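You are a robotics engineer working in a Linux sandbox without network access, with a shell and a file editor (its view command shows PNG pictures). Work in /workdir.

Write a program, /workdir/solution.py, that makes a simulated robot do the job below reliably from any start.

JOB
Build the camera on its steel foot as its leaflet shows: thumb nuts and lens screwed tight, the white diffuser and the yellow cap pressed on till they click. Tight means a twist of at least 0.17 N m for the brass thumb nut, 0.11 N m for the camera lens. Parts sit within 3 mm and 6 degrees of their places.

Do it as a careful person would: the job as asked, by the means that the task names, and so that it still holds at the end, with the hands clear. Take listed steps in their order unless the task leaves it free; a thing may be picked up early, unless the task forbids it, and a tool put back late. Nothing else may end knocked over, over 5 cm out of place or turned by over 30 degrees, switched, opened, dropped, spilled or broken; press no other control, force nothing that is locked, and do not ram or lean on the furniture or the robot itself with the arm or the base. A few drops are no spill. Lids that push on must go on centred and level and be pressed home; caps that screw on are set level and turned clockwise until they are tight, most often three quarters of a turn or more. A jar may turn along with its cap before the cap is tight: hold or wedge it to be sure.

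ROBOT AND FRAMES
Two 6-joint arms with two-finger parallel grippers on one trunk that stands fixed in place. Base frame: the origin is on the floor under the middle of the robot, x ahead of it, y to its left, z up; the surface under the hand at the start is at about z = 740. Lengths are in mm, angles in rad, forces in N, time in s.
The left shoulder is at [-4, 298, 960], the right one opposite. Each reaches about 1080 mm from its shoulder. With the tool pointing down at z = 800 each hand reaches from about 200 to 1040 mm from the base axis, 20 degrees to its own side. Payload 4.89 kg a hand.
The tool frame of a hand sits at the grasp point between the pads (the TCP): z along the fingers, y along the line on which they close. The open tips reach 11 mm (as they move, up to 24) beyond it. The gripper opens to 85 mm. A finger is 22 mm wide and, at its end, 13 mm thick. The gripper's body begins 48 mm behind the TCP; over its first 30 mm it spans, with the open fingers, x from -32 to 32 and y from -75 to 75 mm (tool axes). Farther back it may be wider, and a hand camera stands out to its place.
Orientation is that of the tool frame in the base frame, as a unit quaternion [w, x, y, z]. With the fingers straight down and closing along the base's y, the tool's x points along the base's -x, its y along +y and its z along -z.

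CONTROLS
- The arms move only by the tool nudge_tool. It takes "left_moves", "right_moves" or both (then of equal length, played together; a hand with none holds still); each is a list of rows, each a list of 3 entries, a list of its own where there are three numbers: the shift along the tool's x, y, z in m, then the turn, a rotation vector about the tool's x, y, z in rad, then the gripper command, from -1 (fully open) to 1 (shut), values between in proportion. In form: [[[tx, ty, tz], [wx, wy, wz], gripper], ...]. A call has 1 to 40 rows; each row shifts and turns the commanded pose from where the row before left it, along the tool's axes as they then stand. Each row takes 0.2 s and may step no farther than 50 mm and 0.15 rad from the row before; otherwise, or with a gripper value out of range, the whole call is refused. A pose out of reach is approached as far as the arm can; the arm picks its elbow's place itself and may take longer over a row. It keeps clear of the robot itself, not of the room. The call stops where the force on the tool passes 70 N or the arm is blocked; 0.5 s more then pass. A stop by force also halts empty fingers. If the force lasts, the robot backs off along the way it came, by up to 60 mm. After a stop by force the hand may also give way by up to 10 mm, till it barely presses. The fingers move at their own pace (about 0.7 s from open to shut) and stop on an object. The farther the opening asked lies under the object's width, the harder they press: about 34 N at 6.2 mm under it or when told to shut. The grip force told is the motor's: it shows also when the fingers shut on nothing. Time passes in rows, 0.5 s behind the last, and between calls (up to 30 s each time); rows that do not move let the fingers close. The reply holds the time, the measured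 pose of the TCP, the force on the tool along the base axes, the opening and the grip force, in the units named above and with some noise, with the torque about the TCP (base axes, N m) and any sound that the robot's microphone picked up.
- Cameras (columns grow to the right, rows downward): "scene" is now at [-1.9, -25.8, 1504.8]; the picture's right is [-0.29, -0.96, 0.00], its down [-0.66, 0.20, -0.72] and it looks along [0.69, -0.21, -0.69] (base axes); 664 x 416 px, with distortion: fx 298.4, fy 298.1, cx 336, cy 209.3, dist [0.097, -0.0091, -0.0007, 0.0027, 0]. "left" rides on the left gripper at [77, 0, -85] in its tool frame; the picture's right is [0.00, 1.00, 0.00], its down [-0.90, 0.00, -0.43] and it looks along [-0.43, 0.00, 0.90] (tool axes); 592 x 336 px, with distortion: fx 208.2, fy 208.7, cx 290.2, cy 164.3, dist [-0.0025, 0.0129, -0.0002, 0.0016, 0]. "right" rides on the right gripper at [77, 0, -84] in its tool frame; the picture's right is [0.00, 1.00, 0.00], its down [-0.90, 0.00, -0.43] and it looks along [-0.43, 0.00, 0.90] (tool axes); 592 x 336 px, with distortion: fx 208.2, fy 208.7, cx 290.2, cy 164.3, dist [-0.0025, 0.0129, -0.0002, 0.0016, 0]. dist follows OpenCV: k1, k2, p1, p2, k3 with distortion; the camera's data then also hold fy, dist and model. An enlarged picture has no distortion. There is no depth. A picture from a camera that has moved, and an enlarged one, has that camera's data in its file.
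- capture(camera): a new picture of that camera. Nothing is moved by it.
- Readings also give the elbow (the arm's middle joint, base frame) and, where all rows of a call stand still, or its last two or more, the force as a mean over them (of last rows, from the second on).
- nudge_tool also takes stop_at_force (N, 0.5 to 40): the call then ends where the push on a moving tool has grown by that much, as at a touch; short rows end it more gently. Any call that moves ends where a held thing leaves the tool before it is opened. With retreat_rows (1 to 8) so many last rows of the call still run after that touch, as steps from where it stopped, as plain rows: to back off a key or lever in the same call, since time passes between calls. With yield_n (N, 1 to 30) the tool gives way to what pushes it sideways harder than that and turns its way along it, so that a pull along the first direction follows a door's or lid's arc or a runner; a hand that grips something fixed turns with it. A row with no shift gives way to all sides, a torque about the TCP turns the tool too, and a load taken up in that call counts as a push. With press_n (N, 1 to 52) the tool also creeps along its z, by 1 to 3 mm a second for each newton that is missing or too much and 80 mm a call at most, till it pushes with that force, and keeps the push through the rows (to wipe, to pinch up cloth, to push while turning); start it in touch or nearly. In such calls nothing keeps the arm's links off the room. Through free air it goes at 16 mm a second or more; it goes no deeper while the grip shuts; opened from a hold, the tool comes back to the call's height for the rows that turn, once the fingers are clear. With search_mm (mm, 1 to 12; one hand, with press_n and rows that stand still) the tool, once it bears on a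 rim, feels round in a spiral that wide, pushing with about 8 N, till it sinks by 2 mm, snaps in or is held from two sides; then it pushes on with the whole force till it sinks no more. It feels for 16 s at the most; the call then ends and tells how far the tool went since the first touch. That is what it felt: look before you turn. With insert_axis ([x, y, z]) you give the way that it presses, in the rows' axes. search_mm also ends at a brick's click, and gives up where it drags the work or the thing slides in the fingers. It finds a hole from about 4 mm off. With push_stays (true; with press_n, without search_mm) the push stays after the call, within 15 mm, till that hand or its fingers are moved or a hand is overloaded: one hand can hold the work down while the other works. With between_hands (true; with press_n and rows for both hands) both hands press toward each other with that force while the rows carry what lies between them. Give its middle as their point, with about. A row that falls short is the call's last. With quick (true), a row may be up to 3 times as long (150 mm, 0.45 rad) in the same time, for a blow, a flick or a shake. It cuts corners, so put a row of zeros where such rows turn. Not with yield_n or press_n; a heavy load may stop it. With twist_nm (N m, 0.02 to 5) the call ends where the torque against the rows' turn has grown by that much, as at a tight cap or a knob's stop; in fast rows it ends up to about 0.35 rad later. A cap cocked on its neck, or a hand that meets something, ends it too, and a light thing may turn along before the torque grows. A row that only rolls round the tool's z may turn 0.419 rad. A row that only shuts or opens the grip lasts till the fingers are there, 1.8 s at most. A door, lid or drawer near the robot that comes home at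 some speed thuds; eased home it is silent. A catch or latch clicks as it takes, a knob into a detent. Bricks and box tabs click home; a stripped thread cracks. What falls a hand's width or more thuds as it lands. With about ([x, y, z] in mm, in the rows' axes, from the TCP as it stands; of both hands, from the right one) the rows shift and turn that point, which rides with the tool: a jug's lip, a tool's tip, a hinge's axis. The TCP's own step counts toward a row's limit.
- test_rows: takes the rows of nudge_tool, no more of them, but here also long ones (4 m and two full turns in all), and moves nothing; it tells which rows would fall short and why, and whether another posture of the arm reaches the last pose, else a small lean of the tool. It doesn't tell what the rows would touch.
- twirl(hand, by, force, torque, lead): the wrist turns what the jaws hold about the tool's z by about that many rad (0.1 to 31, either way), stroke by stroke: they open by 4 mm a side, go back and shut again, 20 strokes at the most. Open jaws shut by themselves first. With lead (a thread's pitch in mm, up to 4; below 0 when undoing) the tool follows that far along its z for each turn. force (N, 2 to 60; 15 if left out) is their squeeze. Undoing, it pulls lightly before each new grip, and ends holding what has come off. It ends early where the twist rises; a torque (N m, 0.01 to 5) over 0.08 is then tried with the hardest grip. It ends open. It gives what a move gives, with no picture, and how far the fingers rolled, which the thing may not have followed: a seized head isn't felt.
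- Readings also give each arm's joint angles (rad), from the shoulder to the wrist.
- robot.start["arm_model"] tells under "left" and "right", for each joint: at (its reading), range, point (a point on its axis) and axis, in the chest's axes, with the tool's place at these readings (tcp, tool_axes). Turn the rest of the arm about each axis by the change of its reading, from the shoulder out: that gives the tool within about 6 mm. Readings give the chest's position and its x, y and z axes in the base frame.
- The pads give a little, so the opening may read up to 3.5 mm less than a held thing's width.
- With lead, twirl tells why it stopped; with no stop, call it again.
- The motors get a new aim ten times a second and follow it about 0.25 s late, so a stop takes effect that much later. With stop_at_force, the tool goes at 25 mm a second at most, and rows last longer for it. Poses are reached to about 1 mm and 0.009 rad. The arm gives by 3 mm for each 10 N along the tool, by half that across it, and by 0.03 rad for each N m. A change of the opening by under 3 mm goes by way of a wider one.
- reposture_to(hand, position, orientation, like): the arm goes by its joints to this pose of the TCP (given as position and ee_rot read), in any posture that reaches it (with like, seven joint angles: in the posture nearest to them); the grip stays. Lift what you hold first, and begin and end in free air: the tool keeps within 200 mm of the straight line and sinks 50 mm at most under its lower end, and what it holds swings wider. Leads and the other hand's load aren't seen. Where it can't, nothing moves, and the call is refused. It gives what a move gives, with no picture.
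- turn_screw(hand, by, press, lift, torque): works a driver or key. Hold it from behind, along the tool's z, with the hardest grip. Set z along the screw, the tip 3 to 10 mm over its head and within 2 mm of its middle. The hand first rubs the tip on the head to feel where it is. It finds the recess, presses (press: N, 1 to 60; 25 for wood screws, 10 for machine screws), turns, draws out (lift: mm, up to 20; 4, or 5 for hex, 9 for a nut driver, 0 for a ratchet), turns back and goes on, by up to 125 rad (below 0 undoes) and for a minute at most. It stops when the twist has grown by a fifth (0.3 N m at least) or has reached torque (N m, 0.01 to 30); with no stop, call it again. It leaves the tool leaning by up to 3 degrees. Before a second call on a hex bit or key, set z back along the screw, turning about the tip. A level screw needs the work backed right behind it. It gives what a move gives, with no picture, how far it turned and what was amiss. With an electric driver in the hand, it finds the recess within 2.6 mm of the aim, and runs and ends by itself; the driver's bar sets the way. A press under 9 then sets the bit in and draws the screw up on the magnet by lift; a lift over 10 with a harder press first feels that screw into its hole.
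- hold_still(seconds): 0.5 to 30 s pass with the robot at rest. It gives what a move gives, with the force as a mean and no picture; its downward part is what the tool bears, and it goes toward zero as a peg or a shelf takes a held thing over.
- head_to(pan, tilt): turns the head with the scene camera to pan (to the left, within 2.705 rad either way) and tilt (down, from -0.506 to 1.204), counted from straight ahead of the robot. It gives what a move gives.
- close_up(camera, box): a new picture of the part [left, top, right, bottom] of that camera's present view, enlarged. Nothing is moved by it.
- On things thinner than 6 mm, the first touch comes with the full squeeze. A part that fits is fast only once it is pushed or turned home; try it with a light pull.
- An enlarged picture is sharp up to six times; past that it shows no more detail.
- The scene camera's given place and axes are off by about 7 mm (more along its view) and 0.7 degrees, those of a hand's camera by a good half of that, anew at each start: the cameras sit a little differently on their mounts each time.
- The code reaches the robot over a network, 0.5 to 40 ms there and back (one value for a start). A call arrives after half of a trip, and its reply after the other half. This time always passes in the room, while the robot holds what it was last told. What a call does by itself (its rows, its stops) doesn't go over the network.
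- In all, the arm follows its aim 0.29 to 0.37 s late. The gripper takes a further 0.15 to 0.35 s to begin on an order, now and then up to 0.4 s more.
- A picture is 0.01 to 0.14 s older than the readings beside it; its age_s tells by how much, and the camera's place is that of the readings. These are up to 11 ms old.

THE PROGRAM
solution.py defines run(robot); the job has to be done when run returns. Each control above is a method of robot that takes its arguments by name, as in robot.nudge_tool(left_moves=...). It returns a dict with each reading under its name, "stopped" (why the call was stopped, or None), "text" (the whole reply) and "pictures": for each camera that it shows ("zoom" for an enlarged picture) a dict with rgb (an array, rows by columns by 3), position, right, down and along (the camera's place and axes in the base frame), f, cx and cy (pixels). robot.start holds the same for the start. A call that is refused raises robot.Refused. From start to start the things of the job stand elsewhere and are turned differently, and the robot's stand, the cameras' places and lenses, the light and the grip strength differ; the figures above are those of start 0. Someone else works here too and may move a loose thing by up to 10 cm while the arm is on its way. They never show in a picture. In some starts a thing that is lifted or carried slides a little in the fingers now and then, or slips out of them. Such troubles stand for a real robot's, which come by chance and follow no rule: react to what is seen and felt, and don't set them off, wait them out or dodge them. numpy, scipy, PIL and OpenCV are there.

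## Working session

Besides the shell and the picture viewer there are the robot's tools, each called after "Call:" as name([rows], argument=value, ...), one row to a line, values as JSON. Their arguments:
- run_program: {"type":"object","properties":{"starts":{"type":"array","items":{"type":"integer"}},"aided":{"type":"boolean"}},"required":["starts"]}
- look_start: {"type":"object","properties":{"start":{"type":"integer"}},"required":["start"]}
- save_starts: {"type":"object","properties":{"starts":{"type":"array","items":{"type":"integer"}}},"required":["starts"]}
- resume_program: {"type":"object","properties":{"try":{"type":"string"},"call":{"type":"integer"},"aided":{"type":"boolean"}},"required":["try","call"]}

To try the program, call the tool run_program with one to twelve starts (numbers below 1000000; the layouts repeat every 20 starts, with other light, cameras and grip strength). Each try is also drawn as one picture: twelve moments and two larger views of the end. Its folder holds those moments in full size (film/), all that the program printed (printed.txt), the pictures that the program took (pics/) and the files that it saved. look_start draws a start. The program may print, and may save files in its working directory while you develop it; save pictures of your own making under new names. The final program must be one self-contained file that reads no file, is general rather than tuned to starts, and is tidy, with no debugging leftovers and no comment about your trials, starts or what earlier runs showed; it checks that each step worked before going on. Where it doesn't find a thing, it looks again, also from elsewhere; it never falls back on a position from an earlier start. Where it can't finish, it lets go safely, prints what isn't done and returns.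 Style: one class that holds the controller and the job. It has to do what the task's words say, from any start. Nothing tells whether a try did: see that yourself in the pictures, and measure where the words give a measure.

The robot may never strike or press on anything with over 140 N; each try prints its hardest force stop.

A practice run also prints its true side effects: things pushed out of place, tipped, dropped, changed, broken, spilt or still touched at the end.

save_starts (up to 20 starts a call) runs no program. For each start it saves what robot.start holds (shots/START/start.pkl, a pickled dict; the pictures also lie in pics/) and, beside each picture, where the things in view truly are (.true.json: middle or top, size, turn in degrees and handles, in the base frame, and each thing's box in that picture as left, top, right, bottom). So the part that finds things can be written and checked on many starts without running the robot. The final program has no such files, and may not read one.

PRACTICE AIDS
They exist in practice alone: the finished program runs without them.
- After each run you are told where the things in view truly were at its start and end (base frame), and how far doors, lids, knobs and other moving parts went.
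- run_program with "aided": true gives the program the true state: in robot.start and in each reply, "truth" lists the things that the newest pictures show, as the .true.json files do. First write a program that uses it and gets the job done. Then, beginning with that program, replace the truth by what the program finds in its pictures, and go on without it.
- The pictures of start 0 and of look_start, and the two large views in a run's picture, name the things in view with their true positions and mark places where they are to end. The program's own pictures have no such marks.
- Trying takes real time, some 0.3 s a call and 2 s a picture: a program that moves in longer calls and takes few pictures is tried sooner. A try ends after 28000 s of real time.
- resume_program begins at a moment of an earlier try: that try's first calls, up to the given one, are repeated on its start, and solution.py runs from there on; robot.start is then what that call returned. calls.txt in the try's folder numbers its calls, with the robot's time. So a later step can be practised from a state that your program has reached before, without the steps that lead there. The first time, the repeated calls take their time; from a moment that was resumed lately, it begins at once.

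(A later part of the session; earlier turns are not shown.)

Call:
run_program(starts=[126,127,129,133,128,132], aided=true)

```text
start 126: the program ran to its end; ended at 498 s after 222 calls; force stops 0; side effects: cam housing on the floor; picture: runs/028_start126/film.png
truly, at the start (base frame, mm): camera foot middle [574.0, 502.0, 773.0], turned -94.0 degrees; processor board middle [645.0, 687.0, 748.0], turned 178.0 degrees; brass spacer middle [555.0, 268.0, 749.0], turned -102.0 degrees; brass spacer middle [587.0, 335.0, 749.0], turned -125.0 degrees; sensor board middle [810.0, 659.0, 747.0], turned -59.0 degrees; camera housing middle [688.0, 407.0, 764.0], turned -92.0 degrees; colour filter middle [705.0, 228.0, 747.0], turned -174.0 degrees; focus ring middle [548.0, 641.0, 746.0], turned -70.0 degrees; light ring middle [710.0, 590.0, 750.0], turned -57.0 degrees; brass thumb nut middle [584.0, 385.0, 747.0], turned 65.0 degrees; brass thumb nut middle [508.0, 358.0, 747.0], turned -83.0 degrees; camera lens middle [825.0, 573.0, 772.0], turned -178.0 degrees; diffuser ring middle [789.0, 397.0, 744.0], turned 0.0 degrees; dust cap middle [503.0, 260.0, 746.0], turned 39.0 degrees; red lead middle [559.0, 58.0, 743.0]; blue lead middle [560.0, 138.0, 743.0]
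truly, at the end (base frame, mm): camera foot middle [574.0, 502.0, 773.0], turned -94.0 degrees; processor board middle [575.0, 501.0, 765.0], turned -94.0 degrees; brass spacer middle [577.0, 539.0, 768.0], turned -101.0 degrees; brass spacer middle [572.0, 465.0, 768.0], turned -128.0 degrees; sensor board middle [574.0, 502.0, 784.0], turned -94.0 degrees; camera housing middle [-117.0, 256.0, 24.0], turned 32.0 degrees; colour filter middle [705.0, 228.0, 747.0], turned -174.0 degrees; focus ring middle [548.0, 641.0, 746.0], turned -70.0 degrees; light ring middle [710.0, 590.0, 750.0], turned -57.0 degrees; brass thumb nut middle [584.0, 385.0, 747.0], turned 65.0 degrees; brass thumb nut middle [508.0, 358.0, 747.0], turned -83.0 degrees; camera lens middle [825.0, 573.0, 772.0], turned -178.0 degrees; diffuser ring middle [789.0, 397.0, 744.0], turned 0.0 degrees; dust cap middle [503.0, 260.0, 746.0], turned 39.0 degrees; blue plug middle [658.0, 155.0, 746.0], turned -90.0 degrees; blue lead middle [560.0, 138.0, 743.0]
1:drag 4:beside 6:low 9:hover 11:beside
The housing slipped out of the fingers.
Stopped: the housing is lost. Not fitted: housing, thumb nut, thumb nut, colour filter, lens, focus ring, light ring, diffuser, dust cap.

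start 127: the program ran to its end; ended at 2026 s after 788 calls; force stops 0; side effects: none; picture: runs/028_start127/film.png
truly, at the start (base frame, mm): camera foot middle [750.0, -237.0, 773.0], turned 43.0 degrees; processor board middle [967.0, -281.0, 748.0], turned 20.0 degrees; brass spacer middle [721.0, -434.0, 749.0], turned 37.0 degrees; brass spacer middle [853.0, -292.0, 749.0], turned 78.0 degrees; sensor board middle [939.0, -187.0, 747.0], turned -137.0 degrees; camera housing middle [851.0, -412.0, 764.0], turned -27.0 degrees; colour filter middle [804.0, -74.0, 747.0], turned -179.0 degrees; focus ring middle [906.0, -10.0, 746.0], turned 53.0 degrees; light ring middle [681.0, -376.0, 750.0], turned -70.0 degrees; brass thumb nut middle [1072.0, -197.0, 747.0], turned -60.0 degrees; brass thumb nut middle [857.0, -146.0, 747.0], turned -41.0 degrees; camera lens middle [743.0, -105.0, 772.0], turned 159.0 degrees; diffuser ring middle [659.0, -167.0, 744.0], turned -175.0 degrees; dust cap middle [925.0, -110.0, 746.0], turned 124.0 degrees; blue plug middle [610.0, -461.0, 746.0], turned -135.0 degrees; blue plug middle [586.0, -486.0, 746.0], turned -135.0 degrees
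truly, at the end (base frame, mm): camera foot middle [748.0, -237.0, 773.0], turned 43.0 degrees; brass spacer middle [775.0, -212.0, 768.0], turned 32.0 degrees; brass spacer middle [722.0, -262.0, 768.0], turned 81.0 degrees; camera housing middle [748.0, -237.0, 778.0], turned 43.0 degrees; colour filter middle [748.0, -237.0, 804.0], turned -94.0 degrees; focus ring middle [748.0, -237.0, 827.0], turned 37.0 degrees; light ring middle [748.0, -237.0, 843.0], turned 131.0 degrees; brass thumb nut middle [775.0, -212.0, 804.0], turned -52.0 degrees; brass thumb nut middle [721.0, -263.0, 804.0], turned 139.0 degrees; camera lens middle [748.0, -237.0, 830.0], turned 167.0 degrees; diffuser ring middle [748.0, -237.0, 852.0], turned -171.0 degrees; dust cap middle [748.0, -237.0, 863.0], turned -130.0 degrees; blue plug middle [610.0, -461.0, 746.0], turned -135.0 degrees; blue lead middle [529.0, -404.0, 743.0]; blue plug middle [586.0, -486.0, 746.0], turned -135.0 degrees; red plug middle [554.0, -518.0, 746.0], turned -135.0 degrees
2:low 5:hover 7:beside 10:beside 12:hover
The spacer slipped out of the fingers.
The thumb nut slipped out of the fingers.
The colour filter slipped out of the fingers.
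The light ring slipped out of the fingers.
The dust cap slipped out of the fingers.
The camera is built.

start 129: the program ran to its end; ended at 406 s after 189 calls; force stops 0; side effects: none; picture: runs/028_start129/film.png
truly, at the start (base frame, mm): camera foot middle [568.0, 351.0, 773.0], turned 163.0 degrees; processor board middle [545.0, 562.0, 748.0], turned 109.0 degrees; brass spacer middle [723.0, 216.0, 749.0], turned -29.0 degrees; brass spacer middle [743.0, 361.0, 749.0], turned 125.0 degrees; sensor board middle [622.0, 515.0, 747.0], turned -89.0 degrees; camera housing middle [540.0, 138.0, 764.0], turned 13.0 degrees; colour filter middle [830.0, 264.0, 747.0], turned 39.0 degrees; focus ring middle [829.0, 554.0, 746.0], turned 150.0 degrees; light ring middle [702.0, 157.0, 750.0], turned 85.0 degrees; brass thumb nut middle [564.0, 479.0, 747.0], turned 114.0 degrees; brass thumb nut middle [827.0, 485.0, 747.0], turned -19.0 degrees; camera lens middle [764.0, 543.0, 772.0], turned -179.0 degrees; diffuser ring middle [799.0, 408.0, 744.0], turned -176.0 degrees; dust cap middle [782.0, 166.0, 746.0], turned -35.0 degrees; blue lead middle [560.0, 38.0, 743.0]; red lead middle [559.0, -42.0, 743.0]
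truly, at the end (base frame, mm): camera foot middle [568.0, 352.0, 773.0], turned 162.0 degrees; processor board middle [568.0, 352.0, 764.0], turned 162.0 degrees; brass spacer middle [603.0, 341.0, 768.0], turned 136.0 degrees; sensor board middle [568.0, 352.0, 783.0], turned -18.0 degrees; camera housing middle [528.0, 381.0, 791.0], turned 77.0 degrees; colour filter middle [830.0, 264.0, 747.0], turned 39.0 degrees; focus ring middle [829.0, 554.0, 746.0], turned 150.0 degrees; light ring middle [702.0, 157.0, 750.0], turned 85.0 degrees; brass thumb nut middle [564.0, 479.0, 747.0], turned 114.0 degrees; brass thumb nut middle [827.0, 485.0, 747.0], turned -19.0 degrees; camera lens middle [764.0, 543.0, 772.0], turned -179.0 degrees; diffuser ring middle [799.0, 408.0, 744.0], turned -176.0 degrees; dust cap middle [782.0, 166.0, 746.0], turned -35.0 degrees; blue lead middle [560.0, 38.0, 743.0]; blue plug middle [658.0, 55.0, 746.0], turned -90.0 degrees; yellow lead middle [560.0, -122.0, 743.0]
0:drag 4:beside 5:beside 10:beside 12:hover
The housing slipped out of the fingers.
Stopped: the hand has no room at the housing. Not fitted: housing, thumb nut, thumb nut, colour filter, lens, focus ring, light ring, diffuser, dust cap.

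start 133: the program ran to its end; ended at 805 s after 383 calls; force stops 0; side effects: cam housing on the floor; picture: runs/028_start133/film.png
truly, at the start (base frame, mm): camera foot middle [586.0, 392.0, 773.0], turned -87.0 degrees; processor board middle [683.0, 593.0, 748.0], turned 3.0 degrees; brass spacer middle [667.0, 535.0, 749.0], turned -100.0 degrees; brass spacer middle [821.0, 312.0, 749.0], turned 141.0 degrees; sensor board middle [720.0, 339.0, 747.0], turned -59.0 degrees; camera housing middle [723.0, 169.0, 764.0], turned -87.0 degrees; colour filter middle [622.0, 163.0, 747.0], turned -86.0 degrees; focus ring middle [881.0, 564.0, 746.0], turned 177.0 degrees; light ring middle [793.0, 543.0, 750.0], turned -84.0 degrees; brass thumb nut middle [506.0, 512.0, 747.0], turned -35.0 degrees; brass thumb nut middle [719.0, 507.0, 747.0], turned 162.0 degrees; camera lens middle [618.0, 514.0, 772.0], turned -3.0 degrees; diffuser ring middle [841.0, 417.0, 744.0], turned -45.0 degrees; dust cap middle [611.0, 284.0, 746.0], turned 116.0 degrees; blue lead middle [610.0, 38.0, 743.0]; red lead middle [609.0, -42.0, 743.0]
truly, at the end (base frame, mm): camera foot middle [586.0, 392.0, 773.0], turned -87.0 degrees; processor board middle [586.0, 392.0, 765.0], turned -86.0 degrees; brass spacer middle [588.0, 355.0, 768.0], turned -89.0 degrees; brass spacer middle [584.0, 429.0, 768.0], turned 140.0 degrees; sensor board middle [586.0, 391.0, 784.0], turned -87.0 degrees; camera housing middle [182.0, 578.0, 24.0], turned 19.0 degrees; colour filter middle [622.0, 163.0, 747.0], turned -86.0 degrees; focus ring middle [881.0, 564.0, 746.0], turned 177.0 degrees; light ring middle [793.0, 543.0, 750.0], turned -84.0 degrees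; brass thumb nut middle [506.0, 512.0, 747.0], turned -35.0 degrees; brass thumb nut middle [719.0, 507.0, 747.0], turned 162.0 degrees; camera lens middle [618.0, 514.0, 772.0], turned -3.0 degrees; diffuser ring middle [841.0, 417.0, 744.0], turned -45.0 degrees; dust cap middle [611.0, 284.0, 746.0], turned 116.0 degrees; blue plug middle [708.0, 55.0, 746.0], turned -90.0 degrees; blue lead middle [610.0, 38.0, 743.0]
1:beside 3:hover 4:beside 6:beside 9:beside
The spacer slipped out of the fingers.
The sensor board slipped out of the fingers.
The housing slipped out of the fingers.
Stopped: the housing is lost. Not fitted: housing, thumb nut, thumb nut, colour filter, lens, focus ring, light ring, diffuser, dust cap.

start 128: the program ran to its end; ended at 1629 s after 637 calls; force stops 0; side effects: none; picture: runs/028_start128/film.png
truly, at the start (base frame, mm): camera foot middle [725.0, -213.0, 773.0], turned -158.0 degrees; processor board middle [915.0, -327.0, 748.0], turned 56.0 degrees; brass spacer middle [644.0, -338.0, 749.0], turned 5.0 degrees; sensor board middle [819.0, -64.0, 747.0], turned -75.0 degrees; camera housing middle [723.0, -453.0, 764.0], turned -133.0 degrees; colour filter middle [715.0, -368.0, 747.0], turned 166.0 degrees; focus ring middle [975.0, -133.0, 746.0], turned 173.0 degrees; light ring middle [894.0, -227.0, 750.0], turned -47.0 degrees; brass thumb nut middle [902.0, -103.0, 747.0], turned -114.0 degrees; brass thumb nut middle [861.0, -157.0, 747.0], turned 154.0 degrees; camera lens middle [1028.0, -199.0, 772.0], turned 31.0 degrees; diffuser ring middle [779.0, -526.0, 744.0], turned -152.0 degrees; dust cap middle [573.0, -335.0, 746.0], turned -89.0 degrees; blue lead middle [493.0,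 -439.0, 743.0]; red lead middle [436.0, -496.0, 743.0]; blue plug middle [550.0, -521.0, 746.0], turned -135.0 degrees
truly, at the end (base frame, mm): camera foot middle [724.0, -212.0, 773.0], turned -158.0 degrees; processor board middle [724.0, -212.0, 765.0], turned 22.0 degrees; brass spacer middle [758.0, -198.0, 768.0], turned 19.0 degrees; sensor board middle [724.0, -211.0, 784.0], turned -158.0 degrees; camera housing middle [725.0, -211.0, 778.0], turned -158.0 degrees; colour filter middle [724.0, -212.0, 804.0], turned 168.0 degrees; focus ring middle [725.0, -211.0, 827.0], turned 169.0 degrees; light ring middle [725.0, -211.0, 843.0], turned 64.0 degrees; brass thumb nut middle [690.0, -226.0, 804.0], turned -111.0 degrees; brass thumb nut middle [759.0, -198.0, 804.0], turned -152.0 degrees; camera lens middle [725.0, -211.0, 830.0], turned 44.0 degrees; diffuser ring middle [725.0, -211.0, 852.0], turned -150.0 degrees; dust cap middle [725.0, -211.0, 863.0], turned -87.0 degrees; blue plug middle [575.0, -497.0, 746.0], turned -135.0 degrees; blue lead middle [493.0, -439.0, 743.0]; blue plug middle [550.0, -521.0, 746.0], turned -135.0 degrees
0:low 5:beside 6:hover 9:hover 10:hover
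The processor board slipped out of the fingers.
The thumb nut slipped out of the fingers.
The thumb nut slipped out of the fingers.
The focus ring slipped out of the fingers.
The light ring slipped out of the fingers.
The camera is built.

start 132: the program ran to its end; ended at 1224 s after 462 calls; force stops 0; side effects: cam lens on the floor; picture: runs/028_start132/film.png
truly, at the start (base frame, mm): camera foot middle [745.0, -271.0, 773.0], turned -135.0 degrees; processor board middle [985.0, -196.0, 748.0], turned -53.0 degrees; brass spacer middle [691.0, -208.0, 749.0], turned 105.0 degrees; brass spacer middle [735.0, -378.0, 749.0], turned 59.0 degrees; sensor board middle [820.0, -328.0, 747.0], turned -129.0 degrees; camera housing middle [637.0, -412.0, 764.0], turned -126.0 degrees; colour filter middle [959.0, -340.0, 747.0], turned 57.0 degrees; focus ring middle [770.0, -493.0, 746.0], turned 160.0 degrees; light ring middle [902.0, -410.0, 750.0], turned 94.0 degrees; brass thumb nut middle [895.0, -120.0, 747.0], turned -38.0 degrees; brass thumb nut middle [571.0, -336.0, 747.0], turned 168.0 degrees; camera lens middle [851.0, -181.0, 772.0], turned 35.0 degrees; diffuser ring middle [902.0, -243.0, 744.0], turned 42.0 degrees; dust cap middle [495.0, -423.0, 746.0], turned 159.0 degrees; blue plug middle [575.0, -568.0, 746.0], turned -135.0 degrees; blue plug middle [550.0, -592.0, 746.0], turned -135.0 degrees
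truly, at the end (base frame, mm): camera foot middle [744.0, -270.0, 773.0], turned -135.0 degrees; brass spacer middle [770.0, -245.0, 768.0], turned 131.0 degrees; brass spacer middle [717.0, -296.0, 768.0], turned -7.0 degrees; sensor board middle [744.0, -271.0, 784.0], turned -135.0 degrees; camera housing middle [744.0, -270.0, 778.0], turned -135.0 degrees; colour filter middle [744.0, -271.0, 804.0], turned 53.0 degrees; focus ring middle [770.0, -493.0, 746.0], turned 160.0 degrees; light ring middle [902.0, -410.0, 750.0], turned 94.0 degrees; brass thumb nut middle [770.0, -244.0, 804.0], turned -81.0 degrees; brass thumb nut middle [718.0, -296.0, 804.0], turned 147.0 degrees; camera lens middle [282.0, -99.0, 18.0], turned -36.0 degrees; diffuser ring middle [902.0, -243.0, 744.0], turned 42.0 degrees; dust cap middle [495.0, -423.0, 746.0], turned 159.0 degrees; camera leaflet middle [1035.0, -557.0, 873.0], turned -135.0 degrees
1:hover 3:hover 7:drag 9:beside 11:hover
The spacer slipped out of the fingers.
The sensor board slipped out of the fingers.
Stopped: the hand has no room at the lens. Not fitted: lens, focus ring, light ring, diffuser, dust cap.
```

```bash
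cd /workdir; for s in 126 133 129; do echo "--- $s"; tac runs/028_start$s/trace.txt | sed '/INJECT/q' | tac | grep -E "INJECT|free|heard|SLIP|make_room|turn_up|catches|grip|drag" | cut -c1-125 | head -6; done; echo "--- 132"; awk '/^== /{st=$NF} st>=7' runs/028_start132/trace.txt | grep -E "==|free|heard|SLIP|make_room|turn_up|catches|grip|drag|set_aside" | cut -c1-150 | head -24; grep -h -B1 -A2 "drag_out" runs/028_start12[69]/trace.txt | grep -E "drag|free|lower" | cut -c1-150
```

```text
--- 126
c170 INJECT gap 0.0 TRUE housing
c171 catches() -> False F[0.4, -0.1, 0.1] gap 0.0 held [556.33 515.89  78.5 ]
   free [v47,v48,v49] [558.67 513.36 791.74] tilt 87 share 0.06
   free [v50,v51,v52] [556.16 517.18 832.49] tilt 88 share 0.06
   free [v53,v54,v55] [558.35 516.33 796.52] tilt 88 share 0.06
--- 133
c332 INJECT gap 0.1 TRUE housing
c333 catches() -> False F[-0.8, -0.6, 0.6] gap 0.1 held [563.8  381.82  80.  ]
   free [v83,v84,v85] [564.15 382.34 791.03] tilt 91 share 0.07
   free [v86,v87,v88] [562.76 363.37 826.53] tilt 89 share 0.06
   free [v89,v90,v91] [558.09 379.73 797.18] tilt 90 share 0.06
--- 129
c169 INJECT gap 0.0 TRUE housing
c170 catches() -> False F[-0.1, -0.1, 0.1] gap 0.0 held [554.67 367.57  77.9 ]
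c177 SLIP at [554.4, 366.8, 840.0] t335 stopped in row 4 (le
   free [v48,v49,v50] [535.7  382.28 740.88] tilt 109 share 0.42
   free [v51,v52,v53] [532.51 379.33 790.99] tilt 43 share 0.90
c187 SLIP at [535.8, 387.6, 853.9] t400 stopped in row 1 (le
--- 132
== c361 t975 7
c366 drag_out(colour filter@<960.0 -340.6 740.0>) -> True F[0.2, 0.5, 1.1] gap 0.0
   free [v88,v89,v90] [ 901.29 -316.64  747.77] tilt 0 share 0.95
c380 grip(rec,[ 901.24 -316.44  771.46    1.4     0.  ]) -> True F[0.7, 0.0, -0.2] gap 19.9 held [ 901.7  -316.38    0.  ]
== c398 t1038 8
   free [v99,v100,v101] [ 841.85 -187.58  827.33] tilt 26 share 0.03
   free [v103,v104,v105] [ 773.63 -215.95  702.08] tilt 172 share 0.23
   free [v106,v107,v108] [656.5  -56.7  757.98] tilt 86 share 0.08
   free [v111,v112,v113] [ 528.03 -292.58  761.25] tilt 89 share 0.14
   free [v115,v116,v117] [ 896.14 -410.24  735.09] tilt 178 share 0.39
   free [v118,v119,v120] [ 899.64 -408.74  732.84] tilt 178 share 0.58
   free [v122,v123,v124] [ 907.55 -398.05  720.09] tilt 178 share 0.37
   free [v125,v126,v127] [ 905.4  -408.37  710.13] tilt 174 share 0.64
c460 drag_out(lens@<902.2 -409.8 742.4>) -> False F[0.6, -0.8, -0.6] gap 44.2
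c64 lower(57.10,1.00,3) -> True F[-0.4, -0.4, 0.6] gap 0.2 STOP
c66 drag_out(spacer@<587.1 335.0 740.0>) -> True F[-1.1, -0.1, 0.0] gap 0.2
   free [v22,v23,v24] [601.33 269.54 749.22] tilt 1 share 0.94
c28 lower(55.04,1.00,3) -> True F[-0.1, -0.4, 0.2] gap 0.0 STOP
c30 drag_out(processor board@<544.6 562.5 740.0>) -> True F[-0.4, 0.0, 0.8] gap 0.0
   free [v14,v15,v16] [493.27 513.76 748.11] tilt 1 share 1.00
c187 drag_out(housing@<547.7 372.9 773.1>) -> False F[0.3, 0.5, 0.2] gap 0.0 STOP stopped in row 1 (left hand): the held thing left the tool; the comm
```

```bash
cd /workdir && ls && cat mk.sh && wc -l src/*.py && ls tries 2>/dev/null | tail -30
```

```text
dev
mk.sh
pics
runs
shots
solution.py
src
src_v1
src_v2
src_v3
src_v4
start0
tmp
#!/bin/bash
cd /workdir; cat src/a_model.py src/b_control.py $( [ -f src/c_job.py ] && echo src/c_job.py ) > tmp/core.py
cat tmp/core.py dev/hook.py > tmp/devcore.py
if [ "$1" = final ]; then cat tmp/core.py src/d_run.py > solution.py; else cat tmp/devcore.py $1 > solution.py; fi
python3 -c "import ast;ast.parse(open('/workdir/solution.py').read())"
   908 src/a_model.py
   414 src/b_control.py
   770 src/c_job.py
     4 src/d_run.py
  2096 total
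```

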